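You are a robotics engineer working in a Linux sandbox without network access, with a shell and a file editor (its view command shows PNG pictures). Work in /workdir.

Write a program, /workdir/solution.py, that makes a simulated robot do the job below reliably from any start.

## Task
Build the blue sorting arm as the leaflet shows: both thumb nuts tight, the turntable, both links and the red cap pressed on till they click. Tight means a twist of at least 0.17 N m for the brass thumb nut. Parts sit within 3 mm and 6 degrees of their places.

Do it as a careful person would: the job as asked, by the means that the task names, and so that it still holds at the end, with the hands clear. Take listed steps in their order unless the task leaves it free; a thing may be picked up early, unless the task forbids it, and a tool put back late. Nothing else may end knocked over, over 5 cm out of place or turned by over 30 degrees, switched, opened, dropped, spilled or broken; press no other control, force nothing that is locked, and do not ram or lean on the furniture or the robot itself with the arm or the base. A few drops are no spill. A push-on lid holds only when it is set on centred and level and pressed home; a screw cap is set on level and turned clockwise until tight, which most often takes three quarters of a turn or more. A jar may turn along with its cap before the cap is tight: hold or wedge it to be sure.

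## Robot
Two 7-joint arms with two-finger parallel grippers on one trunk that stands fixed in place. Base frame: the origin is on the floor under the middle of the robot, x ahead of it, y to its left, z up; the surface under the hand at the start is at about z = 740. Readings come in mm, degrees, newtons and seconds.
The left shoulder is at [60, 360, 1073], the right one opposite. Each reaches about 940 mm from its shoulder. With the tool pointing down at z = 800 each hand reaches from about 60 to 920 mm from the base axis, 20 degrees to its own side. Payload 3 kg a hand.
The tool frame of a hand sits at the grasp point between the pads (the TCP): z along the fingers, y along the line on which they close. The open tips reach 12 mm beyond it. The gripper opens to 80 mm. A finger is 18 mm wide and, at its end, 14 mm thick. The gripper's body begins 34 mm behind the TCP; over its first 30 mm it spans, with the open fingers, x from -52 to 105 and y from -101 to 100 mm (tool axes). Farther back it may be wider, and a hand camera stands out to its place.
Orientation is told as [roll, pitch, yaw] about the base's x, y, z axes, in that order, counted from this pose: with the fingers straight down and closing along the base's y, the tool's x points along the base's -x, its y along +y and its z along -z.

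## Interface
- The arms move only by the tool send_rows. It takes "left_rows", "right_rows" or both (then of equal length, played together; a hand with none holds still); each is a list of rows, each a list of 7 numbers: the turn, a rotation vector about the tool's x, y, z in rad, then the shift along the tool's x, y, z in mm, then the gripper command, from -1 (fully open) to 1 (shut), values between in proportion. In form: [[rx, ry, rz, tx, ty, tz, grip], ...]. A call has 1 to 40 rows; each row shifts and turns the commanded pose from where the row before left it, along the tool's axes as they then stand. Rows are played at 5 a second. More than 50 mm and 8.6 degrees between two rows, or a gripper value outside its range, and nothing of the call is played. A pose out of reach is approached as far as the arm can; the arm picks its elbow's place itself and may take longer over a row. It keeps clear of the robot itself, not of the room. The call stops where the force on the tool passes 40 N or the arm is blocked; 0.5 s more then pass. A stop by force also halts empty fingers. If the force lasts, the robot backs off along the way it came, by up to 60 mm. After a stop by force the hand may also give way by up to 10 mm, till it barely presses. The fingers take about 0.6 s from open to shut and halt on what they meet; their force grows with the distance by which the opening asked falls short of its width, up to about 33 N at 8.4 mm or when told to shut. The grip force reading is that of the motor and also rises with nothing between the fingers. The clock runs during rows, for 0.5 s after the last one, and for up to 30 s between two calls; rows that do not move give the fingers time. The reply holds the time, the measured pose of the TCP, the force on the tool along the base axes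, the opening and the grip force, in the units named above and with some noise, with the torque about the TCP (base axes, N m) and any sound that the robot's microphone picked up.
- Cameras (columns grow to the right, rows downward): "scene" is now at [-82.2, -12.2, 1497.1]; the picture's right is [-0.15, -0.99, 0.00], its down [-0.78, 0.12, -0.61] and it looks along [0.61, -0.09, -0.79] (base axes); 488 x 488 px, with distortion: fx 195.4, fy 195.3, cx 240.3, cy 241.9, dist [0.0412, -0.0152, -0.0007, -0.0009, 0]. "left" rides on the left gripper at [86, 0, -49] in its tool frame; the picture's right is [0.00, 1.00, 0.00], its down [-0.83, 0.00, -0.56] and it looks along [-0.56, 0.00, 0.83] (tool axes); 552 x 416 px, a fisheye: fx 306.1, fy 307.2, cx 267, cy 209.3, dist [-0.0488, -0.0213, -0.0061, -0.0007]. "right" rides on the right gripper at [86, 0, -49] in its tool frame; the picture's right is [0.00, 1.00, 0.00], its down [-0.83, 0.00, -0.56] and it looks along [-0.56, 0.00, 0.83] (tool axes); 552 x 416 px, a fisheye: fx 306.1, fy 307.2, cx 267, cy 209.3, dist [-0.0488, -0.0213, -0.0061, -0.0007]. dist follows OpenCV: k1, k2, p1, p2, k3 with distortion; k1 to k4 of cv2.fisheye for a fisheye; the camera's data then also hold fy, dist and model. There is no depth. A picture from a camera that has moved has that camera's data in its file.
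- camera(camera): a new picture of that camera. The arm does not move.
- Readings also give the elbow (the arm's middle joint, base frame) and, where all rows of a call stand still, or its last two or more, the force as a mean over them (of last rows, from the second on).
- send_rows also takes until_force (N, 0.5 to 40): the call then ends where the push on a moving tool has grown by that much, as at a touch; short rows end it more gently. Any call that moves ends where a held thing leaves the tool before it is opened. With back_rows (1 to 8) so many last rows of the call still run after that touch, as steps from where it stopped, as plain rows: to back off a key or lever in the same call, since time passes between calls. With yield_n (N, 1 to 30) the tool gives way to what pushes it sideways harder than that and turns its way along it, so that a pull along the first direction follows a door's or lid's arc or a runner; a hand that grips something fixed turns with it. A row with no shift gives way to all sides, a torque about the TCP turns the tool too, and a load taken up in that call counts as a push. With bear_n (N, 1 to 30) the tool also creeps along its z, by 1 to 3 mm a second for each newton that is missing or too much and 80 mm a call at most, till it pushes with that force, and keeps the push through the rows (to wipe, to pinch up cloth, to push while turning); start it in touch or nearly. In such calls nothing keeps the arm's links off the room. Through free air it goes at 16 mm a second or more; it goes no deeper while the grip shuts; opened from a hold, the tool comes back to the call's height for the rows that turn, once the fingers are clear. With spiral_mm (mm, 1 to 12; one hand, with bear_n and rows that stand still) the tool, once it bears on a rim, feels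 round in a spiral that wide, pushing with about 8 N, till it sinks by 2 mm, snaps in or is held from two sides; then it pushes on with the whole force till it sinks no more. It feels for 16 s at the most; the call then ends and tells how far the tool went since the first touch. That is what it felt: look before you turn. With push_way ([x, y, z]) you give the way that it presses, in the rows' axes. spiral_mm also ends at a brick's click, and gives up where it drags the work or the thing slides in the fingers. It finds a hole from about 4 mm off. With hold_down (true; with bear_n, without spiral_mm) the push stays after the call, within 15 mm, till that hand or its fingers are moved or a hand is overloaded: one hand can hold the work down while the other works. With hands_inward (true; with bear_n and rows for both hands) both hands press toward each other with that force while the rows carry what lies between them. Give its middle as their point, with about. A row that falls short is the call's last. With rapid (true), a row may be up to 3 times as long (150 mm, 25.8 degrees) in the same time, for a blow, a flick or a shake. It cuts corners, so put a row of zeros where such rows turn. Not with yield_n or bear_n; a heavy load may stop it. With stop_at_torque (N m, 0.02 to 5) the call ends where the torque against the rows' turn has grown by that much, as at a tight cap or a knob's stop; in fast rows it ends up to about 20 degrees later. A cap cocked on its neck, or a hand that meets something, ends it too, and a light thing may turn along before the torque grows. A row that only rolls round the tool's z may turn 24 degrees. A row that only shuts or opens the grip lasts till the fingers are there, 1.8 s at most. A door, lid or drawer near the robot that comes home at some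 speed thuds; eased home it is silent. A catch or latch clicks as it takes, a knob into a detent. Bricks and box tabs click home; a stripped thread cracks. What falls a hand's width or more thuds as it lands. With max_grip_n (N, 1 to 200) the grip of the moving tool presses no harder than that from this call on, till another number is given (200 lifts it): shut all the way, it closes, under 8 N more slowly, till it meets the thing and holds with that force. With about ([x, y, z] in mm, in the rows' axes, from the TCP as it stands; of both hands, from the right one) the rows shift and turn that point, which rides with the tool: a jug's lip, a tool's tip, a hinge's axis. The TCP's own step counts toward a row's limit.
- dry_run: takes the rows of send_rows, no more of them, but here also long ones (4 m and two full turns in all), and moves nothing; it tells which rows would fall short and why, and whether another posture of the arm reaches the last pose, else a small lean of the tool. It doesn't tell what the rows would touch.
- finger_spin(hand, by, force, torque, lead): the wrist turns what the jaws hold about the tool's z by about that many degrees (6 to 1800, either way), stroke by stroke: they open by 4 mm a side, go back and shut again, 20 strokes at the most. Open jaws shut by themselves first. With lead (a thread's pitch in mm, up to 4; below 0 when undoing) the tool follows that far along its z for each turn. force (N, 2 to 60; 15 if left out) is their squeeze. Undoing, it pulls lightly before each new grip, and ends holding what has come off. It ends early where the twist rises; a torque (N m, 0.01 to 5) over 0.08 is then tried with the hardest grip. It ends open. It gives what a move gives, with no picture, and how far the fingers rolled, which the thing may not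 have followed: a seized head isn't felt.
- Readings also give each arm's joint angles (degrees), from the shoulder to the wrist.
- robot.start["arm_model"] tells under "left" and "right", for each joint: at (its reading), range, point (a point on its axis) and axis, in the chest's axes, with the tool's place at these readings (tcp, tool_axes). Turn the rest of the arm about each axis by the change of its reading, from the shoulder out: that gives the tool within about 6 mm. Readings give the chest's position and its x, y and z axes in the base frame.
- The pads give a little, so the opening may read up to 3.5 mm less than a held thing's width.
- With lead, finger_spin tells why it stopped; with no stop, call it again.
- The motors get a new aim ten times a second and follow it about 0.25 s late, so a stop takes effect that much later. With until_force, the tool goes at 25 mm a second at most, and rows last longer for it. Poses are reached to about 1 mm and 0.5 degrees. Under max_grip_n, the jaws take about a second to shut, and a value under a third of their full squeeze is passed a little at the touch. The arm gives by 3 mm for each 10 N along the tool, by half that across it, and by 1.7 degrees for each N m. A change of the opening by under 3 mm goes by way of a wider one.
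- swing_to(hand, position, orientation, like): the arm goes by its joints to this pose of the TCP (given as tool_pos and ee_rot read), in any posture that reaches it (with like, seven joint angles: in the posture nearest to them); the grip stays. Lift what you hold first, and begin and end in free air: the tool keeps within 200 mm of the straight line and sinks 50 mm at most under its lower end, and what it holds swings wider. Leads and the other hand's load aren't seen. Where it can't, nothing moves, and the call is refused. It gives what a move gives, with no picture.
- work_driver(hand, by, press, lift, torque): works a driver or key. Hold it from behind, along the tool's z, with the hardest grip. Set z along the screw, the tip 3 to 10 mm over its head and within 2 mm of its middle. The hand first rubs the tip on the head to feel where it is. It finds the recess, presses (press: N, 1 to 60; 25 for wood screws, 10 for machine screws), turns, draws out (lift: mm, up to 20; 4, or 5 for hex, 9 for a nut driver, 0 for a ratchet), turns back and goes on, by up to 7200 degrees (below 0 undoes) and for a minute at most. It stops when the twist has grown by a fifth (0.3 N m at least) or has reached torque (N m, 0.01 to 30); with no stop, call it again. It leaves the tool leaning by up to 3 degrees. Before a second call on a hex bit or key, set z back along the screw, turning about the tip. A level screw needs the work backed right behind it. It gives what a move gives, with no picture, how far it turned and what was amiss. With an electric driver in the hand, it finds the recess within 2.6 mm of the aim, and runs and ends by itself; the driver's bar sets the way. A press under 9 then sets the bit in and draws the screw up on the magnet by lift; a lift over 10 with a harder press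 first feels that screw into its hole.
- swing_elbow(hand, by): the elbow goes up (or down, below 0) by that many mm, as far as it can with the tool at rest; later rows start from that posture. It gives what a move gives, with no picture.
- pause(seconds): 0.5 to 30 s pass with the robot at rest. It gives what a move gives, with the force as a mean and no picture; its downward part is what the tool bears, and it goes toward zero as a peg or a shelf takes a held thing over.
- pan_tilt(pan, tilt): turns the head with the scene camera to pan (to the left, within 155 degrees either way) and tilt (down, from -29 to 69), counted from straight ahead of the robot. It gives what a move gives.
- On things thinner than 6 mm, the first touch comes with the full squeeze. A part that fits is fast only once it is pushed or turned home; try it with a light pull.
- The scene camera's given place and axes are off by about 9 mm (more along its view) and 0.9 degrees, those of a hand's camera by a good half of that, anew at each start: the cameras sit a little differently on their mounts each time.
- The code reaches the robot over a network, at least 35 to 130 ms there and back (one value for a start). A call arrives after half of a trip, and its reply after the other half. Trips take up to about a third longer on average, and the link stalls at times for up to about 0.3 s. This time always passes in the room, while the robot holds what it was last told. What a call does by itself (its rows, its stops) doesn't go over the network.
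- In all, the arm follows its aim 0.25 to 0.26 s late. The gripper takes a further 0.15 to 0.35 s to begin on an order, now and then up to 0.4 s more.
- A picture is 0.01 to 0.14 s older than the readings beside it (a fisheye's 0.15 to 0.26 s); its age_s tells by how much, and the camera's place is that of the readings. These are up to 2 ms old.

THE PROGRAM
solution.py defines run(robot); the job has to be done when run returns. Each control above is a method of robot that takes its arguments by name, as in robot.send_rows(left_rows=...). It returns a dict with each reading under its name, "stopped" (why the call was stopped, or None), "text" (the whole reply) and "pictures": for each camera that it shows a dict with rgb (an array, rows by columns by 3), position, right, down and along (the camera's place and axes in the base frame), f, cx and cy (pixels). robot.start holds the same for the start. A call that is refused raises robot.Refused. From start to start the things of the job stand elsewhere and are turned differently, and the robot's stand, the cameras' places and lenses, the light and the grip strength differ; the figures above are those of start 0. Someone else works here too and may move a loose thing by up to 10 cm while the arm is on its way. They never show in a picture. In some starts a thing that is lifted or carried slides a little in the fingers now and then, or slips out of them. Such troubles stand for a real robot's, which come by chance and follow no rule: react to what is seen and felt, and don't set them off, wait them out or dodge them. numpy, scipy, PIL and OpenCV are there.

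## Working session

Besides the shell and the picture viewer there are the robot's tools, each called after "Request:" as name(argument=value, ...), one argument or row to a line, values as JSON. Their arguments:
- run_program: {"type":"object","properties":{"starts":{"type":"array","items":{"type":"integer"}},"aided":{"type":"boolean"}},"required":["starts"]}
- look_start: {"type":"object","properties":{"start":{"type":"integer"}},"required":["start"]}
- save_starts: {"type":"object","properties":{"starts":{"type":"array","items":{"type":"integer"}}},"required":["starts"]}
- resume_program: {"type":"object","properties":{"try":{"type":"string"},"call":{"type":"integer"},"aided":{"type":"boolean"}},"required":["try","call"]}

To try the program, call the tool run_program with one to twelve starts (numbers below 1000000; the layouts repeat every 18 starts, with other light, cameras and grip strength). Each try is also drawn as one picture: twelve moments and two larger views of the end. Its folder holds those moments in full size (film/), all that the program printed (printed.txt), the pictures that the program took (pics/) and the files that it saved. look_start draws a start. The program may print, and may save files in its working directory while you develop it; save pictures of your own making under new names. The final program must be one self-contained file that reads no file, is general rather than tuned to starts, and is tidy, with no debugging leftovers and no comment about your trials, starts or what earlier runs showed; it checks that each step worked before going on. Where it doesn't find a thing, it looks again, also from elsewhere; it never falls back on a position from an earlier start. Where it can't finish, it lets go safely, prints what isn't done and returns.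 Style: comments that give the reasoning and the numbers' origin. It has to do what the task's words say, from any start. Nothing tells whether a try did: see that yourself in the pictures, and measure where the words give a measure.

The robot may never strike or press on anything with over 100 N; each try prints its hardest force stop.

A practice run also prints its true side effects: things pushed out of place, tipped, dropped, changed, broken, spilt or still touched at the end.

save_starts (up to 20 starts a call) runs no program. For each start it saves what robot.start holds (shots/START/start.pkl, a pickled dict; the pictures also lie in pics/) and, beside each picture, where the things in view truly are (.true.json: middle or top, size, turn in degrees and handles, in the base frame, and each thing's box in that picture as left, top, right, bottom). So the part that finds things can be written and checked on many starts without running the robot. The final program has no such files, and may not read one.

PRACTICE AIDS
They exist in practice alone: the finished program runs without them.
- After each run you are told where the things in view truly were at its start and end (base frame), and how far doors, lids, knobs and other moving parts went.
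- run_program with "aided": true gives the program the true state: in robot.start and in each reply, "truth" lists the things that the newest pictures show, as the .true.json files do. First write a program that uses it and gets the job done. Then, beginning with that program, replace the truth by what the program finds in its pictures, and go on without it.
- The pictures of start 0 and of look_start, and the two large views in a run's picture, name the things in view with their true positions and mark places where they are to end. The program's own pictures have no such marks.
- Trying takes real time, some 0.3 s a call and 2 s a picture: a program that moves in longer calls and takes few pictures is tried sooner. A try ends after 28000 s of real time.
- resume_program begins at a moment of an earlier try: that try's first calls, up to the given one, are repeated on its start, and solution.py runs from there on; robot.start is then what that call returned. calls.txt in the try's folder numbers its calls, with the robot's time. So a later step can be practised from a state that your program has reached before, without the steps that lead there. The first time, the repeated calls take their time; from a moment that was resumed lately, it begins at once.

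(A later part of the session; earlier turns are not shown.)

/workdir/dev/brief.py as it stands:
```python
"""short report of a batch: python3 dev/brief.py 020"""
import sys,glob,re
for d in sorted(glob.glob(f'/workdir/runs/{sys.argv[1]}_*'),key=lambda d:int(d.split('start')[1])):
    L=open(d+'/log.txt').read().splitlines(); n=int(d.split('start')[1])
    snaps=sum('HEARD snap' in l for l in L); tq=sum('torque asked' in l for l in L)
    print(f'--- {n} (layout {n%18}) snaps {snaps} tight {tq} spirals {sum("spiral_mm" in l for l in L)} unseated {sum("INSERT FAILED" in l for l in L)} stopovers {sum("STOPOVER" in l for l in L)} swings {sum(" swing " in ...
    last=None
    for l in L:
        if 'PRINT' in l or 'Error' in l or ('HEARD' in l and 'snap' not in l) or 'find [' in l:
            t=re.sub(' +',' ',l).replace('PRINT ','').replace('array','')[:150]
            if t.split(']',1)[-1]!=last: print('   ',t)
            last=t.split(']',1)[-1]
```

Request:
run_program(
  starts=[21,22,23,24,25,26,28,29,30,33,34,35],
  aided=true,
)

```text
start 21: the program ran to its end; ended at 2441 s after 1457 calls; force stops 0; side effects: none; picture: runs/028_start21/film.png
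truly, at the start (base frame, mm): large servo middle [559.0, -119.0, 773.0], turned 139.0 degrees; white clamp plate middle [415.0, 240.0, 759.0], turned -90.0 degrees; blue side plate middle [630.0, 305.0, 778.0], turned -90.0 degrees; small servo middle [550.0, 298.0, 763.0], turned -180.0 degrees; blue side plate middle [630.0, 250.0, 778.0], turned -90.0 degrees; small servo middle [550.0, 217.0, 763.0], turned 0.0 degrees; blue bridge middle [406.0, -244.0, 757.0], turned -179.0 degrees; round electromagnet middle [332.0, -293.0, 772.0], turned -52.0 degrees; wooden magnet head middle [333.0, 107.0, 753.0], turned -1.0 degrees; blue forearm middle [601.0, -230.0, 786.0], turned -90.0 degrees; brass thumb nut middle [410.0, 8.0, 756.0], turned 164.0 degrees; brass thumb nut middle [547.0, 157.0, 756.0], turned 172.0 degrees; blue turntable middle [419.0, -157.0, 759.0], turned 91.0 degrees; blue forked link middle [645.0, 190.0, 791.0], turned -180.0 degrees; blue forked link middle [645.0, 140.0, 791.0], turned 0.0 degrees; red end cap middle [339.0, -37.0, 747.0], turned -168.0 degrees
truly, at the end (base frame, mm): large servo middle [579.0, 14.0, 781.0], turned -89.0 degrees; white clamp plate middle [569.0, 14.0, 797.0], turned -89.0 degrees; blue side plate middle [568.0, 48.0, 834.0], turned -89.0 degrees; small servo middle [568.0, 51.0, 837.0], turned -179.0 degrees; blue side plate middle [569.0, -16.0, 835.0], turned -89.0 degrees; small servo middle [569.0, -18.0, 839.0], turned 1.0 degrees; blue bridge middle [568.0, 17.0, 862.0], turned -89.0 degrees; round electromagnet middle [332.0, -293.0, 772.0], turned -52.0 degrees; wooden magnet head middle [333.0, 107.0, 753.0], turned -1.0 degrees; blue forearm middle [602.0, -224.0, 786.0], turned -91.0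 degrees; brass thumb nut middle [570.0, -42.0, 808.0], turned 161.0 degrees; brass thumb nut middle [569.0, 70.0, 805.0], turned -150.0 degrees; blue turntable middle [569.0, 15.0, 810.0], turned 91.0 degrees; blue forked link middle [645.0, 195.0, 791.0], turned -180.0 degrees; blue forked link middle [645.0, 145.0, 791.0], turned 1.0 degrees; red end cap middle [339.0, -37.0, 747.0], turned -168.0 degrees
right link: it does not go in
right link: it does not go in
right link: it does not go in
right link: it does not go in
right link: it does not go in
right link: it does not go in
right link: it does not go in
right link: it does not go in
right link: it does not go in
right link: it has moved since it was measured
right link: it does not go in
right link: it does not go in
Not done: right link, left link, electromagnet, wooden head, forearm, red cap

start 22: the program ran to its end; ended at 1674 s after 888 calls; force stops 0; side effects: none; picture: runs/028_start22/film.png
truly, at the start (base frame, mm): large servo middle [541.0, 15.0, 773.0], turned -66.0 degrees; white clamp plate middle [515.0, 140.0, 759.0], turned -90.0 degrees; blue side plate middle [730.0, 205.0, 778.0], turned -90.0 degrees; small servo middle [650.0, 198.0, 763.0], turned -180.0 degrees; blue side plate middle [730.0, 150.0, 778.0], turned -90.0 degrees; small servo middle [650.0, 118.0, 763.0], turned 0.0 degrees; blue bridge middle [472.0, -439.0, 757.0], turned 80.0 degrees; round electromagnet middle [678.0, 35.0, 780.0], turned -64.0 degrees; wooden magnet head middle [660.0, -220.0, 764.0], turned -90.0 degrees; blue forearm middle [669.0, -441.0, 761.0], turned -162.0 degrees; brass thumb nut middle [456.0, 136.0, 747.0], turned -84.0 degrees; brass thumb nut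 middle [462.0, -70.0, 751.0], turned 46.0 degrees; blue turntable middle [534.0, -278.0, 759.0], turned 165.0 degrees; blue forked link middle [745.0, 90.0, 791.0], turned -180.0 degrees; blue forked link middle [745.0, 40.0, 791.0], turned 0.0 degrees; red end cap middle [611.0, 32.0, 756.0], turned 65.0 degrees
truly, at the end (base frame, mm): large servo middle [679.0, -97.0, 781.0], turned -90.0 degrees; white clamp plate middle [669.0, -97.0, 796.0], turned -90.0 degrees; blue side plate middle [668.0, -64.0, 834.0], turned -89.0 degrees; small servo middle [668.0, -62.0, 837.0], turned -180.0 degrees; blue side plate middle [669.0, -129.0, 834.0], turned -89.0 degrees; small servo middle [669.0, -132.0, 837.0], turned 0.0 degrees; blue bridge middle [669.0, -97.0, 861.0], turned 91.0 degrees; round electromagnet middle [559.0, -96.0, 840.0], turned -94.0 degrees; wooden magnet head middle [559.0, -96.0, 843.0], turned -92.0 degrees; blue forearm middle [611.0, -96.0, 887.0], turned -90.0 degrees; brass thumb nut middle [669.0, -40.0, 805.0], turned 169.0 degrees; brass thumb nut middle [669.0, -152.0, 805.0], turned -122.0 degrees; blue turntable middle [669.0, -97.0, 809.0], turned -89.0 degrees; blue forked link middle [669.0, -44.0, 877.0], turned -180.0 degrees; blue forked link middle [670.0, -149.0, 877.0], turned 1.0 degrees; red end cap middle [559.0, -96.0, 871.0], turned 154.0 degrees
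left small servo: it is not to be seen
left link: it does not go in
left link: it does not go in
left link: the right hand was stopped on its way (out of reach)
The sorting arm is built.

start 23: the program ran to its end; ended at 2211 s after 1297 calls; force stops 0; side effects: none; picture: runs/028_start23/film.png
truly, at the start (base frame, mm): large servo middle [432.0, 178.0, 750.0], turned -4.0 degrees; white clamp plate middle [515.0, 290.0, 759.0], turned -90.0 degrees; blue side plate middle [730.0, 355.0, 778.0], turned -90.0 degrees; small servo middle [650.0, 348.0, 763.0], turned -180.0 degrees; blue side plate middle [730.0, 300.0, 778.0], turned -90.0 degrees; small servo middle [650.0, 268.0, 763.0], turned 0.0 degrees; blue bridge middle [472.0, -218.0, 757.0], turned 132.0 degrees; round electromagnet middle [607.0, -278.0, 780.0], turned -2.0 degrees; wooden magnet head middle [576.0, -198.0, 764.0], turned 134.0 degrees; blue forearm middle [701.0, -180.0, 786.0], turned -90.0 degrees; brass thumb nut middle [671.0, 183.0, 756.0], turned -160.0 degrees; brass thumb nut middle [733.0, 411.0, 747.0], turned 114.0 degrees; blue turntable middle [520.0, -90.0, 759.0], turned -90.0 degrees; blue forked link middle [745.0, 240.0, 791.0], turned -180.0 degrees; blue forked link middle [745.0, 190.0, 791.0], turned 0.0 degrees; red end cap middle [572.0, -249.0, 756.0], turned -68.0 degrees
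truly, at the end (base frame, mm): large servo middle [680.0, 54.0, 781.0], turned -90.0 degrees; white clamp plate middle [670.0, 54.0, 796.0], turned -90.0 degrees; blue side plate middle [670.0, 86.0, 834.0], turned -90.0 degrees; small servo middle [670.0, 88.0, 837.0], turned 180.0 degrees; blue side plate middle [670.0, 22.0, 834.0], turned -90.0 degrees; small servo middle [669.0, 19.0, 837.0], turned 0.0 degrees; blue bridge middle [669.0, 53.0, 861.0], turned 90.0 degrees; round electromagnet middle [559.0, 55.0, 840.0], turned 19.0 degrees; wooden magnet head middle [558.0, 55.0, 843.0], turned 179.0 degrees; blue forearm middle [702.0, -179.0, 786.0], turned -90.0 degrees; brass thumb nut middle [670.0, 110.0, 805.0], turned 73.0 degrees; brass thumb nut middle [669.0, -2.0, 805.0], turned 87.0 degrees; blue turntable middle [670.0, 54.0, 809.0], turned -90.0 degrees; blue forked link middle [669.0, 106.0, 877.0], turned 180.0 degrees; blue forked link middle [669.0, 2.0, 878.0], turned 0.0 degrees; red end cap middle [572.0, -249.0, 756.0], turned -68.0 degrees
right thumb nut: it slipped out of the fingers
right thumb nut: it slipped out of the fingers
right side plate: it slipped out of the fingers
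right small servo: it slipped out of the fingers
right link: it has moved since it was measured
right link: it does not go in
right link: it does not go in
left link: it does not go in
left link: it does not go in
forearm: it slipped out of the fingers
forearm: it is not to be seen
forearm: there is no grip on it
forearm: there is no grip on it
forearm: there is no grip on it
forearm: there is no grip on it
forearm: there is no grip on it
forearm: there is no grip on it
forearm: there is no grip on it
forearm: there is no grip on it
forearm: there is no grip on it
forearm: there is no grip on it
Not done: forearm, red cap

start 24: the program ran to its end; ended at 1344 s after 654 calls; force stops 0; side effects: none; picture: runs/028_start24/film.png
truly, at the start (base frame, mm): large servo middle [399.0, 9.0, 764.0], turned 26.0 degrees; white clamp plate middle [465.0, 240.0, 759.0], turned -90.0 degrees; blue side plate middle [680.0, 305.0, 778.0], turned -90.0 degrees; small servo middle [600.0, 298.0, 763.0], turned -180.0 degrees; blue side plate middle [680.0, 250.0, 778.0], turned -90.0 degrees; small servo middle [600.0, 217.0, 763.0], turned 0.0 degrees; blue bridge middle [508.0, -315.0, 757.0], turned 14.0 degrees; round electromagnet middle [388.0, -72.0, 772.0], turned 29.0 degrees; wooden magnet head middle [486.0, 130.0, 764.0], turned -131.0 degrees; blue forearm middle [641.0, -330.0, 761.0], turned 8.0 degrees; brass thumb nut middle [572.0, 158.0, 756.0], turned -19.0 degrees; brass thumb nut middle [546.0, 391.0, 747.0], turned 55.0 degrees; blue turntable middle [490.0, -159.0, 759.0], turned -95.0 degrees; blue forked link middle [695.0, 190.0, 791.0], turned -180.0 degrees; blue forked link middle [695.0, 140.0, 791.0], turned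 0.0 degrees; red end cap middle [710.0, 46.0, 756.0], turned 165.0 degrees
truly, at the end (base frame, mm): large servo middle [629.0, 5.0, 781.0], turned -90.0 degrees; white clamp plate middle [618.0, 5.0, 796.0], turned -90.0 degrees; blue side plate middle [619.0, 37.0, 834.0], turned -90.0 degrees; small servo middle [619.0, 40.0, 837.0], turned -180.0 degrees; blue side plate middle [619.0, -28.0, 834.0], turned -90.0 degrees; small servo middle [619.0, -30.0, 837.0], turned 0.0 degrees; blue bridge middle [619.0, 5.0, 861.0], turned 90.0 degrees; round electromagnet middle [508.0, 5.0, 840.0], turned 32.0 degrees; wooden magnet head middle [509.0, 4.0, 843.0], turned -179.0 degrees; blue forearm middle [560.0, 4.0, 887.0], turned -90.0 degrees; brass thumb nut middle [618.0, 61.0, 805.0], turned -34.0 degrees; brass thumb nut middle [618.0, -51.0, 805.0], turned -19.0 degrees; blue turntable middle [619.0, 5.0, 809.0], turned -90.0 degrees; blue forked link middle [619.0, 57.0, 877.0], turned -180.0 degrees; blue forked link middle [619.0, -48.0, 877.0], turned 0.0 degrees; red end cap middle [508.0, 5.0, 871.0], turned -29.0 degrees
large servo: 'NoneType' object is not subscriptable
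The sorting arm is built.

start 25: the program ran to its end; ended at 2054 s after 1064 calls; force stops 0; side effects: none; picture: runs/028_start25/film.png
truly, at the start (base frame, mm): large servo middle [454.0, 436.0, 750.0], turned 32.0 degrees; white clamp plate middle [365.0, 290.0, 759.0], turned -90.0 degrees; blue side plate middle [580.0, 355.0, 778.0], turned -90.0 degrees; small servo middle [500.0, 348.0, 763.0], turned 180.0 degrees; blue side plate middle [580.0, 300.0, 778.0], turned -90.0 degrees; small servo middle [500.0, 267.0, 763.0], turned 0.0 degrees; blue bridge middle [394.0, -258.0, 757.0], turned -96.0 degrees; round electromagnet middle [646.0, -110.0, 780.0], turned 135.0 degrees; wooden magnet head middle [326.0, 165.0, 764.0], turned -76.0 degrees; blue forearm middle [551.0, -180.0, 786.0], turned -90.0 degrees; brass thumb nut middle [309.0, 315.0, 749.0], turned -6.0 degrees; brass thumb nut middle [307.0, 101.0, 752.0], turned -88.0 degrees; blue turntable middle [324.0, -164.0, 759.0], turned -175.0 degrees; blue forked link middle [595.0, 240.0, 791.0], turned 180.0 degrees; blue forked link middle [595.0, 190.0, 791.0], turned 0.0 degrees; red end cap middle [307.0, -246.0, 747.0], turned 61.0 degrees
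truly, at the end (base frame, mm): white clamp plate middle [519.0, 59.0, 796.0], turned -89.0 degrees; blue side plate middle [520.0, 91.0, 834.0], turned -91.0 degrees; small servo middle [520.0, 94.0, 837.0], turned 179.0 degrees; blue side plate middle [520.0, 27.0, 834.0], turned -91.0 degrees; small servo middle [520.0, 25.0, 837.0], turned -1.0 degrees; blue bridge middle [520.0, 59.0, 861.0], turned -91.0 degrees; round electromagnet middle [646.0, -108.0, 780.0], turned 135.0 degrees; wooden magnet head middle [326.0, 167.0, 764.0], turned -76.0 degrees; blue forearm middle [552.0, -177.0, 786.0], turned -91.0 degrees; brass thumb nut middle [520.0, 3.0, 805.0], turned -64.0 degrees; brass thumb nut middle [519.0, 115.0, 805.0], turned 149.0 degrees; blue turntable middle [520.0, 59.0, 809.0], turned -91.0 degrees; blue forked link middle [595.0, 242.0, 791.0], turned -180.0 degrees; blue forked link middle [530.0, 528.0, 782.0], turned 1.0 degrees; red end cap middle [307.0, -246.0, 747.0], turned 61.0 degrees; green cloth middle [608.0, 682.0, 759.0], its own corners [[646.0, 740.0, 741.0], [708.0, 704.0, 743.0], [542.0, 659.0, 741.0], [577.0, 752.0, 743.0]], 24% lying open
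right thumb nut: the right hand has no clear way there
right link: it does not go in
right link: it does not go in
right link: it has moved since it was measured
right link: it does not go in
right link: it has moved since it was measured
right link: it has moved since it was measured
right link: it does not go in
right link: it does not go in
right link: it does not go in
right link: it does not go in
right link: it does not go in
right link: it does not go in
Not done: right link, left link, electromagnet, wooden head, forearm, red cap

start 26: the program ran to its end; ended at 1286 s after 671 calls; force stops 0; side effects: none; picture: runs/028_start26/film.png
truly, at the start (base frame, mm): large servo middle [541.0, 148.0, 773.0], turned 48.0 degrees; white clamp plate middle [465.0, 190.0, 759.0], turned -90.0 degrees; blue side plate middle [680.0, 255.0, 778.0], turned -90.0 degrees; small servo middle [600.0, 248.0, 763.0], turned -180.0 degrees; blue side plate middle [680.0, 200.0, 778.0], turned -90.0 degrees; small servo middle [600.0, 167.0, 763.0], turned 0.0 degrees; blue bridge middle [472.0, -340.0, 757.0], turned 105.0 degrees; round electromagnet middle [443.0, -174.0, 780.0], turned -117.0 degrees; wooden magnet head middle [393.0, 6.0, 755.0], turned 49.0 degrees; blue forearm middle [651.0, -280.0, 786.0], turned -90.0 degrees; brass thumb nut middle [422.0, 255.0, 756.0], turned 179.0 degrees; brass thumb nut middle [728.0, -8.0, 756.0], turned -141.0 degrees; blue turntable middle [460.0, -233.0, 759.0], turned -6.0 degrees; blue forked link middle [695.0, 140.0, 791.0], turned -180.0 degrees; blue forked link middle [695.0, 90.0, 791.0], turned 0.0 degrees; red end cap middle [443.0, -13.0, 756.0], turned 140.0 degrees
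truly, at the end (base frame, mm): large servo middle [629.0, -44.0, 781.0], turned -90.0 degrees; white clamp plate middle [619.0, -45.0, 796.0], turned -90.0 degrees; blue side plate middle [619.0, -12.0, 834.0], turned -90.0 degrees; small servo middle [619.0, -9.0, 837.0], turned 180.0 degrees; blue side plate middle [619.0, -76.0, 834.0], turned -90.0 degrees; small servo middle [618.0, -79.0, 837.0], turned -1.0 degrees; blue bridge middle [619.0, -44.0, 861.0], turned 90.0 degrees; round electromagnet middle [509.0, -45.0, 840.0], turned -108.0 degrees; wooden magnet head middle [509.0, -45.0, 843.0], turned 90.0 degrees; blue forearm middle [561.0, -44.0, 887.0], turned -90.0 degrees; brass thumb nut middle [619.0, -101.0, 805.0], turned 130.0 degrees; brass thumb nut middle [619.0, 11.0, 805.0], turned -123.0 degrees; blue turntable middle [619.0, -44.0, 809.0], turned 90.0 degrees; blue forked link middle [620.0, 8.0, 877.0], turned 180.0 degrees; blue forked link middle [619.0, -96.0, 877.0], turned -1.0 degrees; red end cap middle [509.0, -45.0, 871.0], turned 136.0 degrees
The sorting arm is built.

start 28: the program ran to its end; ended at 3365 s after 1713 calls; force stops 0; side effects: none; picture: runs/028_start28/film.png
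truly, at the start (base frame, mm): large servo middle [667.0, -113.0, 773.0], turned 42.0 degrees; white clamp plate middle [515.0, 240.0, 759.0], turned -90.0 degrees; blue side plate middle [730.0, 305.0, 778.0], turned -90.0 degrees; small servo middle [650.0, 298.0, 763.0], turned -180.0 degrees; blue side plate middle [730.0, 250.0, 778.0], turned -90.0 degrees; small servo middle [650.0, 218.0, 763.0], turned 0.0 degrees; blue bridge middle [503.0, -260.0, 757.0], turned 28.0 degrees; round electromagnet middle [459.0, -339.0, 772.0], turned -81.0 degrees; wooden magnet head middle [452.0, -166.0, 759.0], turned -126.0 degrees; blue forearm middle [701.0, -230.0, 786.0], turned -90.0 degrees; brass thumb nut middle [461.0, 160.0, 749.0], turned 145.0 degrees; brass thumb nut middle [574.0, 412.0, 747.0], turned -28.0 degrees; blue turntable middle [520.0, -140.0, 759.0], turned -90.0 degrees; blue forked link middle [745.0, 190.0, 791.0], turned -180.0 degrees; blue forked link middle [745.0, 140.0, 791.0], turned 0.0 degrees; red end cap middle [823.0, -173.0, 747.0], turned 60.0 degrees
truly, at the end (base frame, mm): large servo middle [679.0, 3.0, 781.0], turned -90.0 degrees; white clamp plate middle [668.0, 2.0, 796.0], turned -90.0 degrees; blue side plate middle [670.0, 35.0, 834.0], turned -91.0 degrees; small servo middle [670.0, 38.0, 837.0], turned 179.0 degrees; blue side plate middle [668.0, -29.0, 834.0], turned -91.0 degrees; small servo middle [668.0, -32.0, 837.0], turned -1.0 degrees; blue bridge middle [669.0, 3.0, 861.0], turned 89.0 degrees; round electromagnet middle [559.0, 3.0, 840.0], turned -54.0 degrees; wooden magnet head middle [559.0, 3.0, 843.0], turned 165.0 degrees; blue forearm middle [609.0, 3.0, 887.0], turned -90.0 degrees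; brass thumb nut middle [669.0, 59.0, 805.0], turned 48.0 degrees; brass thumb nut middle [668.0, -53.0, 805.0], turned -85.0 degrees; blue turntable middle [669.0, 3.0, 809.0], turned -91.0 degrees; blue forked link middle [669.0, 55.0, 877.0], turned 180.0 degrees; blue forked link middle [668.0, -49.0, 877.0], turned -1.0 degrees; red end cap middle [559.0, 3.0, 871.0], turned -82.0 degrees
right thumb nut: it did not come tight
left link: it does not go in
left link: it does not go in
left link: it does not go in
left link: it does not go in
left link: it does not go in
left link: it does not go in
left link: it does not go in
left link: it does not go in
left link: it does not go in
left link: it does not go in
left link: it does not go in
red cap: the red cap is not where it was
red cap: it does not go in
red cap: it does not go in
red cap: it does not go in
red cap: it does not go in
The sorting arm is built.

start 29: the program ran to its end; ended at 2392 s after 1312 calls; force stops 0; side effects: none; picture: runs/028_start29/film.png
truly, at the start (base frame, mm): large servo middle [533.0, 212.0, 769.0], turned -34.0 degrees; white clamp plate middle [465.0, 90.0, 759.0], turned -90.0 degrees; blue side plate middle [680.0, 155.0, 778.0], turned -90.0 degrees; small servo middle [600.0, 148.0, 763.0], turned -180.0 degrees; blue side plate middle [680.0, 100.0, 778.0], turned -90.0 degrees; small servo middle [600.0, 67.0, 763.0], turned 0.0 degrees; blue bridge middle [429.0, -351.0, 757.0], turned 144.0 degrees; round electromagnet middle [421.0, -107.0, 780.0], turned 5.0 degrees; wooden magnet head middle [535.0, -434.0, 764.0], turned -102.0 degrees; blue forearm middle [651.0, -380.0, 786.0], turned -90.0 degrees; brass thumb nut middle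 [559.0, 114.0, 756.0], turned -54.0 degrees; brass thumb nut middle [394.0, -41.0, 747.0], turned -105.0 degrees; blue turntable middle [430.0, -212.0, 759.0], turned 111.0 degrees; blue forked link middle [695.0, 40.0, 791.0], turned -180.0 degrees; blue forked link middle [695.0, -10.0, 791.0], turned 0.0 degrees; red end cap middle [671.0, -474.0, 756.0], turned -135.0 degrees
truly, at the end (base frame, mm): large servo middle [629.0, -146.0, 781.0], turned -90.0 degrees; white clamp plate middle [618.0, -147.0, 796.0], turned -89.0 degrees; blue side plate middle [618.0, -114.0, 834.0], turned -89.0 degrees; small servo middle [618.0, -111.0, 837.0], turned -180.0 degrees; blue side plate middle [619.0, -178.0, 834.0], turned -89.0 degrees; small servo middle [619.0, -181.0, 837.0], turned 1.0 degrees; blue bridge middle [618.0, -146.0, 861.0], turned -89.0 degrees; round electromagnet middle [508.0, -147.0, 840.0], turned -45.0 degrees; wooden magnet head middle [508.0, -147.0, 843.0], turned -90.0 degrees; blue forearm middle [559.0, -147.0, 887.0], turned -89.0 degrees; brass thumb nut middle [618.0, -90.0, 805.0], turned -166.0 degrees; brass thumb nut middle [619.0, -202.0, 805.0], turned 152.0 degrees; blue turntable middle [619.0, -146.0, 809.0], turned 91.0 degrees; blue forked link middle [618.0, -94.0, 877.0], turned -179.0 degrees; blue forked link middle [619.0, -198.0, 877.0], turned 1.0 degrees; red end cap middle [508.0, -147.0, 871.0], turned 156.0 degrees
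left link: it does not go in
left link: it does not go in
left link: it does not go in
left link: it does not go in
left link: it does not go in
left link: it does not go in
The sorting arm is built.

start 30: the program ran to its end; ended at 1505 s after 756 calls; force stops 0; side effects: none; picture: runs/028_start30/film.png
truly, at the start (base frame, mm): large servo middle [472.0, -17.0, 773.0], turned 125.0 degrees; white clamp plate middle [465.0, 90.0, 759.0], turned -90.0 degrees; blue side plate middle [680.0, 155.0, 778.0], turned -90.0 degrees; small servo middle [600.0, 148.0, 763.0], turned 180.0 degrees; blue side plate middle [680.0, 100.0, 778.0], turned -90.0 degrees; small servo middle [600.0, 67.0, 763.0], turned 0.0 degrees; blue bridge middle [488.0, -495.0, 756.0], turned 85.0 degrees; round electromagnet middle [402.0, -204.0, 772.0], turned 77.0 degrees; wooden magnet head middle [565.0, -477.0, 764.0], turned -139.0 degrees; blue forearm middle [651.0, -380.0, 786.0], turned -90.0 degrees; brass thumb nut middle [576.0, 9.0, 756.0], turned 68.0 degrees; brass thumb nut middle [410.0, -134.0, 749.0], turned -117.0 degrees; blue turntable middle [530.0, -319.0, 759.0], turned 71.0 degrees; blue forked link middle [695.0, 40.0, 791.0], turned 180.0 degrees; blue forked link middle [695.0, -10.0, 791.0], turned 0.0 degrees; red end cap middle [391.0, -299.0, 747.0], turned -125.0 degrees
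truly, at the end (base frame, mm): large servo middle [629.0, -145.0, 781.0], turned -89.0 degrees; white clamp plate middle [618.0, -145.0, 796.0], turned -90.0 degrees; blue side plate middle [618.0, -113.0, 834.0], turned -89.0 degrees; small servo middle [618.0, -110.0, 837.0], turned -179.0 degrees; blue side plate middle [619.0, -177.0, 834.0], turned -89.0 degrees; small servo middle [619.0, -180.0, 837.0], turned 1.0 degrees; blue bridge middle [619.0, -145.0, 861.0], turned 91.0 degrees; round electromagnet middle [509.0, -145.0, 840.0], turned 104.0 degrees; wooden magnet head middle [509.0, -146.0, 843.0], turned -90.0 degrees; blue forearm middle [560.0, -146.0, 887.0], turned -90.0 degrees; brass thumb nut middle [619.0, -89.0, 805.0], turned 32.0 degrees; brass thumb nut middle [619.0, -201.0, 805.0], turned 119.0 degrees; blue turntable middle [619.0, -145.0, 809.0], turned 91.0 degrees; blue forked link middle [618.0, -93.0, 877.0], turned -179.0 degrees; blue forked link middle [620.0, -197.0, 877.0], turned 1.0 degrees; red end cap middle [509.0, -145.0, 871.0], turned 39.0 degrees
left small servo: it does not go in
left small servo: 'NoneType' object is not subscriptable
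wooden head: it slipped out of the fingers
The sorting arm is built.

start 33: the program ran to its end; ended at 1283 s after 679 calls; force stops 0; side effects: none; picture: runs/028_start33/film.png
truly, at the start (base frame, mm): large servo middle [478.0, 76.0, 773.0], turned -14.0 degrees; white clamp plate middle [465.0, 190.0, 759.0], turned -90.0 degrees; blue side plate middle [680.0, 255.0, 778.0], turned -90.0 degrees; small servo middle [600.0, 248.0, 763.0], turned 180.0 degrees; blue side plate middle [680.0, 200.0, 778.0], turned -90.0 degrees; small servo middle [600.0, 167.0, 763.0], turned 0.0 degrees; blue bridge middle [418.0, -372.0, 757.0], turned 52.0 degrees; round electromagnet middle [455.0, -5.0, 780.0], turned 73.0 degrees; wooden magnet head middle [505.0, -403.0, 755.0], turned 97.0 degrees; blue forearm middle [651.0, -280.0, 786.0], turned -90.0 degrees; brass thumb nut middle [412.0, -1.0, 751.0], turned 154.0 degrees; brass thumb nut middle [447.0, -107.0, 756.0], turned -114.0 degrees; blue turntable middle [431.0, -186.0, 759.0], turned 28.0 degrees; blue forked link middle [695.0, 140.0, 791.0], turned 180.0 degrees; blue forked link middle [695.0, 90.0, 791.0], turned 0.0 degrees; red end cap middle [544.0, -227.0, 756.0], turned 6.0 degrees
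truly, at the end (base frame, mm): large servo middle [630.0, -45.0, 781.0], turned -90.0 degrees; white clamp plate middle [619.0, -45.0, 796.0], turned -90.0 degrees; blue side plate middle [620.0, -13.0, 834.0], turned -90.0 degrees; small servo middle [621.0, -10.0, 837.0], turned 180.0 degrees; blue side plate middle [620.0, -77.0, 834.0], turned -90.0 degrees; small servo middle [620.0, -80.0, 837.0], turned 1.0 degrees; blue bridge middle [620.0, -45.0, 861.0], turned 90.0 degrees; round electromagnet middle [510.0, -45.0, 840.0], turned 70.0 degrees; wooden magnet head middle [510.0, -46.0, 843.0], turned -180.0 degrees; blue forearm middle [561.0, -45.0, 887.0], turned -90.0 degrees; brass thumb nut middle [620.0, -100.0, 805.0], turned 13.0 degrees; brass thumb nut middle [619.0, 12.0, 805.0], turned -126.0 degrees; blue turntable middle [620.0, -45.0, 809.0], turned 90.0 degrees; blue forked link middle [620.0, 7.0, 877.0], turned 180.0 degrees; blue forked link middle [620.0, -97.0, 877.0], turned 1.0 degrees; red end cap middle [510.0, -45.0, 871.0], turned -40.0 degrees
left link: it has moved since it was measured
electromagnet: it slipped out of the fingers
The sorting arm is built.

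start 34: the program ran to its end; ended at 2391 s after 1208 calls; force stops 0; side effects: none; picture: runs/028_start34/film.png
truly, at the start (base frame, mm): large servo middle [433.0, 391.0, 764.0], turned 27.0 degrees; white clamp plate middle [415.0, 240.0, 759.0], turned -90.0 degrees; blue side plate middle [630.0, 305.0, 778.0], turned -90.0 degrees; small servo middle [550.0, 298.0, 763.0], turned -180.0 degrees; blue side plate middle [630.0, 250.0, 778.0], turned -90.0 degrees; small servo middle [550.0, 217.0, 763.0], turned 0.0 degrees; blue bridge middle [469.0, -334.0, 757.0], turned -9.0 degrees; round electromagnet middle [355.0, 16.0, 772.0], turned -112.0 degrees; wooden magnet head middle [574.0, -136.0, 764.0], turned 96.0 degrees; blue forearm middle [601.0, -230.0, 786.0], turned -90.0 degrees; brass thumb nut middle [556.0, 353.0, 751.0], turned 163.0 degrees; brass thumb nut middle [487.0, 163.0, 756.0], turned 26.0 degrees; blue turntable middle [376.0, -137.0, 759.0], turned -93.0 degrees; blue forked link middle [645.0, 190.0, 791.0], turned -180.0 degrees; blue forked link middle [645.0, 140.0, 791.0], turned 0.0 degrees; red end cap middle [357.0, 142.0, 748.0], turned -85.0 degrees
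truly, at the end (base frame, mm): large servo middle [578.0, 5.0, 781.0], turned -89.0 degrees; white clamp plate middle [569.0, 5.0, 796.0], turned -89.0 degrees; blue side plate middle [567.0, 37.0, 834.0], turned -89.0 degrees; small servo middle [567.0, 40.0, 837.0], turned -179.0 degrees; blue side plate middle [569.0, -27.0, 834.0], turned -88.0 degrees; small servo middle [569.0, -30.0, 837.0], turned 2.0 degrees; blue bridge middle [568.0, 5.0, 861.0], turned 91.0 degrees; round electromagnet middle [459.0, 4.0, 840.0], turned 146.0 degrees; wooden magnet head middle [459.0, 4.0, 843.0], turned 91.0 degrees; blue forearm middle [511.0, 5.0, 887.0], turned -89.0 degrees; brass thumb nut middle [569.0, -51.0, 805.0], turned -47.0 degrees; brass thumb nut middle [568.0, 61.0, 805.0], turned -21.0 degrees; blue turntable middle [568.0, 5.0, 809.0], turned -88.0 degrees; blue forked link middle [568.0, 58.0, 877.0], turned -179.0 degrees; blue forked link middle [570.0, -47.0, 877.0], turned 2.0 degrees; red end cap middle [459.0, 4.0, 871.0], turned 32.0 degrees
left thumb nut: the right small servo is not where it was
left link: it does not go in
left link: it does not go in
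left link: it does not go in
left link: it does not go in
left link: it does not go in
left link: it does not go in
left link: it does not go in
left link: it does not go in
electromagnet: it slipped out of the fingers
The sorting arm is built.

start 35: the program ran to its end; ended at 1920 s after 1151 calls; force stops 0; side effects: none; picture: runs/028_start35/film.png
truly, at the start (base frame, mm): large servo middle [449.0, 174.0, 764.0], turned -162.0 degrees; white clamp plate middle [515.0, 140.0, 759.0], turned -90.0 degrees; blue side plate middle [730.0, 205.0, 778.0], turned -90.0 degrees; small servo middle [650.0, 198.0, 763.0], turned -180.0 degrees; blue side plate middle [730.0, 150.0, 778.0], turned -90.0 degrees; small servo middle [650.0, 118.0, 763.0], turned 0.0 degrees; blue bridge middle [572.0, -399.0, 757.0], turned 107.0 degrees; round electromagnet middle [498.0, -429.0, 780.0], turned 85.0 degrees; wooden magnet head middle [584.0, 16.0, 764.0], turned 3.0 degrees; blue forearm middle [701.0, -330.0, 786.0], turned -90.0 degrees; brass thumb nut middle [447.0, -91.0, 747.0], turned 142.0 degrees; brass thumb nut middle [511.0, -87.0, 756.0], turned -20.0 degrees; blue turntable middle [464.0, -243.0, 758.0], turned -89.0 degrees; blue forked link middle [745.0, 90.0, 791.0], turned -180.0 degrees; blue forked link middle [745.0, 40.0, 791.0], turned 0.0 degrees; red end cap middle [725.0, -220.0, 756.0], turned -90.0 degrees
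truly, at the end (base frame, mm): large servo middle [679.0, -98.0, 781.0], turned -90.0 degrees; white clamp plate middle [668.0, -97.0, 796.0], turned -90.0 degrees; blue side plate middle [670.0, -66.0, 834.0], turned -91.0 degrees; small servo middle [670.0, -63.0, 837.0], turned 179.0 degrees; blue side plate middle [668.0, -130.0, 834.0], turned -91.0 degrees; small servo middle [669.0, -133.0, 837.0], turned -1.0 degrees; blue bridge middle [669.0, -98.0, 861.0], turned 89.0 degrees; round electromagnet middle [559.0, -97.0, 840.0], turned 121.0 degrees; wooden magnet head middle [559.0, -97.0, 843.0], turned 0.0 degrees; blue forearm middle [611.0, -97.0, 887.0], turned -91.0 degrees; brass thumb nut middle [669.0, -154.0, 805.0], turned -169.0 degrees; brass thumb nut middle [669.0, -42.0, 805.0], turned 16.0 degrees; blue turntable middle [669.0, -98.0, 809.0], turned -91.0 degrees; blue forked link middle [671.0, -46.0, 877.0], turned 179.0 degrees; blue forked link middle [668.0, -151.0, 877.0], turned -1.0 degrees; red end cap middle [559.0, -97.0, 871.0], turned 118.0 degrees
left thumb nut: it slipped out of the fingers
left link: it does not go in
left link: it does not go in
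left link: it does not go in
left link: it does not go in
The sorting arm is built.
```

```bash
cd /workdir; python3 dev/brief.py 028 | grep -v "does not go in\|no grip" | cut -c1-170; grep -h -A14 "Error Trace" runs/028_start24/log.txt runs/028_start30/log.txt | cut -c1-200
```

```text
--- 21 (layout 3) snaps 1 tight 2 spirals 8 unseated 33 stopovers 0 swings 3 lag 3 [2441.2] end, cpu 150 pictures 193
    [2179.7] right link: it has moved since it was measured
    [2441.2] Not done: right link, left link, electromagnet, wooden head, forearm, red cap
--- 22 (layout 4) snaps 4 tight 2 spirals 5 unseated 7 stopovers 0 swings 8 lag 3 [1674.4] end, cpu 169 pictures 145
    [ 932.5] left small servo: it is not to be seen
    [ 932.5] find [('left small servo', ([650.2, 198.5, 764.3]))]
    [1338.5] left link: the right hand was stopped on its way (out of reach)
    [1674.4] The sorting arm is built.
--- 23 (layout 5) snaps 3 tight 2 spirals 7 unseated 14 stopovers 2 swings 5 lag 9 [2211.4] end, cpu 269 pictures 236
    [ 491.8] right thumb nut: it slipped out of the fingers
    [ 491.8] find [('right thumb nut', ([731.6, 411.4, 773.2]))]
    [ 537.5] right thumb nut: it slipped out of the fingers
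    [ 537.5] find [('right thumb nut', ([731.7, 411.6, 793. ]))]
    [ 870.1] #371 {} [683.6 89.4 919.1] F [-1. -2.7 0.5] o 0.1 stopped in row 10 (left hand): the held thing left the tool HEARD thud 
    [ 871.3] right side plate: it slipped out of the fingers
    [ 871.3] find [('right side plate', ([685.4, 94.3, 903.5]))]
    [1048.6] right small servo: it slipped out of the fingers
    [1048.6] find [('right small servo', ([650. , 267.3, 807.3]))]
    [1253.7] right link: it has moved since it was measured
    [1997.5] forearm: it slipped out of the fingers
    [1997.5] find [('forearm', ([ 701. , -179.4, 826. ]))]
    [2047.7] forearm: it is not to be seen
    [2047.7] find [('forearm', ([ 710.4, -173.1, 763.9]))]
    [2211.4] Not done: forearm, red cap
--- 24 (layout 6) snaps 4 tight 2 spirals 4 unseated 0 stopovers 1 swings 8 lag 0 [1343.8] end, cpu 172 pictures 127
    [ 104.7] large servo: 'NoneType' object is not subscriptable
    [ 104.7] Error Traceback (most recent call last):
    TypeError: 'NoneType' object is not subscriptable
    [ 104.7] find [('large servo', ([ 377.3, -115.7, 751.8]))]
    [1343.8] The sorting arm is built.
--- 25 (layout 7) snaps 1 tight 2 spirals 24 unseated 28 stopovers 1 swings 11 lag 5 [2054.4] end, cpu 212 pictures 176
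    [ 111.0] find [('large servo', ([333.5, -8.3, 767.1]))]
    [ 611.5] right thumb nut: the right hand has no clear way there
    [1358.4] right link: it has moved since it was measured
    [1508.9] right link: it has moved since it was measured
    [2054.4] Not done: right link, left link, electromagnet, wooden head, forearm, red cap
--- 26 (layout 8) snaps 4 tight 2 spirals 1 unseated 0 stopovers 0 swings 7 lag 0 [1285.8] end, cpu 134 pictures 122
    [1285.8] The sorting arm is built.
--- 28 (layout 10) snaps 4 tight 2 spirals 45 unseated 47 stopovers 7 swings 7 lag 0 [3364.5] end, cpu 214 pictures 258
    [ 641.2] right thumb nut: it did not come tight
    [2444.4] red cap: the red cap is not where it was
    [2444.4] find [('red cap', ([ 517.4, -199.9, 757.3]))]
    [3364.5] The sorting arm is built.
--- 29 (layout 11) snaps 4 tight 2 spirals 25 unseated 25 stopovers 0 swings 16 lag 0 [2392.3] end, cpu 161 pictures 184
    [2392.3] The sorting arm is built.
--- 30 (layout 12) snaps 4 tight 2 spirals 3 unseated 3 stopovers 0 swings 8 lag 1 [1504.9] end, cpu 173 pictures 143
    [1001.9] left small servo: 'NoneType' object is not subscriptable
    [1001.9] Error Traceback (most recent call last):
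    TypeError: 'NoneType' object is not subscriptable
    [1001.9] find [('left small servo', ([578.7, 27.2, 763.5]))]
    [1306.6] wooden head: it slipped out of the fingers
    [1306.6] find [('wooden head', ([ 533.1, -287.4, 887.6]))]
    [1504.9] The sorting arm is built.
--- 33 (layout 15) snaps 4 tight 2 spirals 1 unseated 1 stopovers 0 swings 1 lag 0 [1283.0] end, cpu 157 pictures 129
    [ 981.9] left link: it has moved since it was measured
    [1054.4] electromagnet: it slipped out of the fingers
    [1054.4] find [('electromagnet', ([455. , -5.4, 825.7]))]
    [1283.0] The sorting arm is built.
--- 34 (layout 16) snaps 4 tight 2 spirals 30 unseated 26 stopovers 1 swings 8 lag 1 [2391.0] end, cpu 239 pictures 203
    [ 97.9] find [('large servo', ([343.3, 66.5, 760.1]))]
    [ 286.2] left thumb nut: the right small servo is not where it was
    [ 286.2] find [('right small servo', ([550.1, 218.4, 763.4]))]
    [2061.7] electromagnet: it slipped out of the fingers
    [2061.7] find [('electromagnet', ([429. , 7.8, 858.1]))]
    [2391.0] The sorting arm is built.
--- 35 (layout 17) snaps 4 tight 2 spirals 5 unseated 13 stopovers 0 swings 5 lag 1 [1919.7] end, cpu 163 pictures 166
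    [ 235.2] left thumb nut: it slipped out of the fingers
    [ 235.2] find [('left thumb nut', ([510.1, -87.1, 789.8]))]
    [1919.7] The sorting arm is built.
[ 104.7] Error Traceback (most recent call last):
  File "solution.py", line 2302, in succeeds
    try: action(*arguments)
         ~~~~~~^^^^^^^^^^^^
  File "solution.py", line 2265, in g
    out = f(self, *a, **k)
  File "solution.py", line 2181, in advance
    self.attempt(part)
    ~~~~~~~~~~~~^^^^^^
  File "solution.py", line 2154, in attempt
    self.take(part, carry, planner.out)
    ~~~~~~~~~^^^^^^^^^^^^^^^^^^^^^^^^^^
  File "solution.py", line 2265, in g
    out = f(self, *a, **k)
  File "solution.py", line 1989, in take
--
[1001.9] Error Traceback (most recent call last):
  File "solution.py", line 2302, in succeeds
    try: action(*arguments)
         ~~~~~~^^^^^^^^^^^^
  File "solution.py", line 2265, in g
    out = f(self, *a, **k)
  File "solution.py", line 2181, in advance
    self.attempt(part)
    ~~~~~~~~~~~~^^^^^^
  File "solution.py", line 2154, in attempt
    self.take(part, carry, planner.out)
    ~~~~~~~~~^^^^^^^^^^^^^^^^^^^^^^^^^^
  File "solution.py", line 2265, in g
    out = f(self, *a, **k)
  File "solution.py", line 1989, in take
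```

```bash
cd /workdir && awk '/== right link/{c++} c>=1 && c<=2' runs/028_start21/log.txt | cut -c1-200 | head -90
```

```text
[ 931.0] == right link #458
[ 942.9]   measure v83 right link True 0.75 [644.5 140.5 748.7   0.3   0.   -0.4] err [-0.4  0.4 -0.3] tilt 0/90 yaw -0/90
[ 942.9]   take left w 6.0 tcp [ 0.  0. 60.] tilt 0 yaw -0 cost 1.8 home
[ 955.9]   taken o 5.7 miss [-0.2  0.   0.1  0.  -0.1  0. ]
[ 960.0]   hold v85 [0.98] change [-0.3  0.1 -0.2  0.  -0.1  0.9] err [-0.3  0.5 -0.7] tilt 0/90 yaw -0/91
[ 960.0]   seat at [569.1 -44.2 835.3   0.    0.    0.3] tilt 0 #475
[ 969.5]       #481 {'until_force': 3} [568.4 -46.4 896.7] F [ 0.  -1.5  1.8] o 5.7 stopped in row 6 (left hand): touch  
[ 971.0]       #482 {'bear_n': 6} [567.4 -44.1 897.2] F [ 0.2 -3.9  3.9] o 5.7   
[ 971.0]   seated short -0.2  [-1.4 -0.   2.  -0.2  0.1 -0.1]
[ 980.1]   pressed NO CLICK [ 0.   1.4 -0.6  0.3  0.4  0.1]
[ 984.3]   INSERT FAILED
[ 985.8]   hold v86 [0.98] change [-0.4 -0.   0.1  0.2  0.4 -0. ] err [ 0.7 -0.1 -1.1] tilt 0/90 yaw 1/92
[ 985.8]   seat at [569.1 -44.1 835.3   0.    0.    0.4] tilt 0 #494
[ 992.6]       #498 {'until_force': 3} [567.8 -44.  896.8] F [-0.1 -1.7 -0.7] o 5.7 stopped in row 7 (left hand): touch  
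[ 992.6]   seated short -0.3  [-0.6 -0.5  1.5 -0.8  0.3 -0.3]
[1006.7]   pressed NO CLICK [ 0.6  0.2 -0.7 -0.2 -0.3  0.1]
[1010.8]   INSERT FAILED
[1012.3]   hold v87 [0.98] change [-0.1 -0.   0.1 -0.   0.1  0. ] err [ 0.2 -0.2 -0.8] tilt 0/90 yaw 1/92
[1012.3]   seat at [569.  -44.1 835.3   0.    0.    0.4] tilt 0 #513
[1020.5]       #518 {'until_force': 3} [567.9 -44.8 895.2] F [ 0.5 -0.7 -0.2] o 5.7 stopped in row 7 (left hand): touch  
[1020.5]   seated short 0.5  [-0.1 -0.7 -0.1 -0.2  0.1 -0.1]
[1031.0]   pressed NO CLICK [ 0.2  0.6 -0.6  0.4 -0.   0.3]
[1035.1]   INSERT FAILED
[1035.1] PRINT right link: it does not go in
[1035.1] == right link #527
[1035.1]   hold v88 [0.98] change [-0.1 -0.   0.1  0.   0.1  0. ] err [ 0.9  0.8 -0.8] tilt 0/90 yaw 0/91
[1039.0]   hold v89 [0.98] change [ 0.1  0.   0.3 -0.1  0.5  0. ] err [ 0.4  0.6 -0.7] tilt 1/90 yaw 0/91
[1039.0]   seat at [643.9 140.2 749.    0.2  -0.3   0. ] tilt 1 #531
[1042.7]       #533 {'until_force': 3} [642.4 139.6 828. ] F [-0.6  0.7 -0.4] o 5.8 stopped in row 4 (left hand): touch  
[1044.1]       #534 {'bear_n': 6} [642.8 139.7 827.6] F [-0.3  2.3  2.7] o 5.8   
[1062.6]       #535 {'bear_n': 6, 'spiral_mm': 3} [643.7 140.8 807.8] F [0.2 0.  6.1] o 5.8   
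[1062.6]   seated short -1.6  [ 2.4  0.9 -1.6 -0.1 -0.9  0.5]
[1079.1]   verify v91 True 0.82 [-1.3 -2.3  2.3  1.4  0.1 -1.5] err [-0.1  0.8 -0.3] tilt 1/88 yaw 178/90 base [568.2   6.   -0.1]
[1088.0]   measure v93 right link True 0.82 [643.1 140.8 749.1   0.2   0.5   1.5] err [-1.5 -0.4  0.1] tilt 1/90 yaw 1/91
[1088.0]   take left w 6.0 tcp [ 0.  0. 60.] tilt 1 yaw 1 cost 1.8 home
[1104.6]   taken o 5.5 miss [0.3 0.  0.5 0.  0.  0. ]
[1108.5]   hold v95 [0.98] change [-1.   0.2  0.2  0.1 -0.6  0.8] err [ 0.2 -0.3 -0.7] tilt 1/90 yaw -3/88
[1108.5]   seat at [568.4 -43.1 835.3   0.    0.   -1.9] tilt 0 #565
[1117.9]       #571 {'until_force': 3} [567.1 -43.8 896.3] F [ 0.4 -0.9 -0.6] o 5.5 stopped in row 7 (left hand): touch  
[1117.9]   seated short 0.5  [-0.8 -0.9  0.3 -0.4  0.  -0.1]
[1130.7]   pressed NO CLICK [ 0.4  1.6 -0.5  0.3  0.1 -0.1]
[1135.0]   INSERT FAILED
[1136.5]   hold v96 [0.98] change [-0.1 -0.   0.2  0.1  0.2  0. ] err [-0.4  0.7 -0. ] tilt 0/90 yaw -2/89
[1136.5]   seat at [568.4 -43.  835.3  -0.    0.   -1.6] tilt 1 #585
[1144.7]       #590 {'until_force': 3} [567.5 -43.4 897. ] F [ 0.4 -2.   0.5] o 5.7 stopped in row 7 (left hand): touch  
[1144.7]   seated short 0.3  [-0.  -0.8  0.9 -0.5 -0.2 -0.2]
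[1156.0]   pressed NO CLICK [ 0.8  1.7  0.2  0.5 -0.1 -0. ]
[1160.2]   INSERT FAILED
[1161.6]   hold v97 [0.98] change [-0.1  0.   0.1 -0.   0.1  0. ] err [ 0.5  0.4 -0.6] tilt 0/90 yaw -1/89
[1161.6]   seat at [568.5 -42.9 835.3  -0.    0.   -1.3] tilt 1 #603
[1170.0]       #608 {'until_force': 3} [567.6 -43.1 896.7] F [ 0.1 -1.   0.2] o 5.5 stopped in row 8 (left hand): touch  
[1170.0]   seated short -0.0  [ 0.1 -0.2  0.5 -0.2 -0.2  0. ]
[1184.2]   pressed NO CLICK [ 0.8  0.4  0.1  0.4 -0.2  0. ]
[1188.3]   INSERT FAILED
[1188.3] PRINT right link: it does not go in
```

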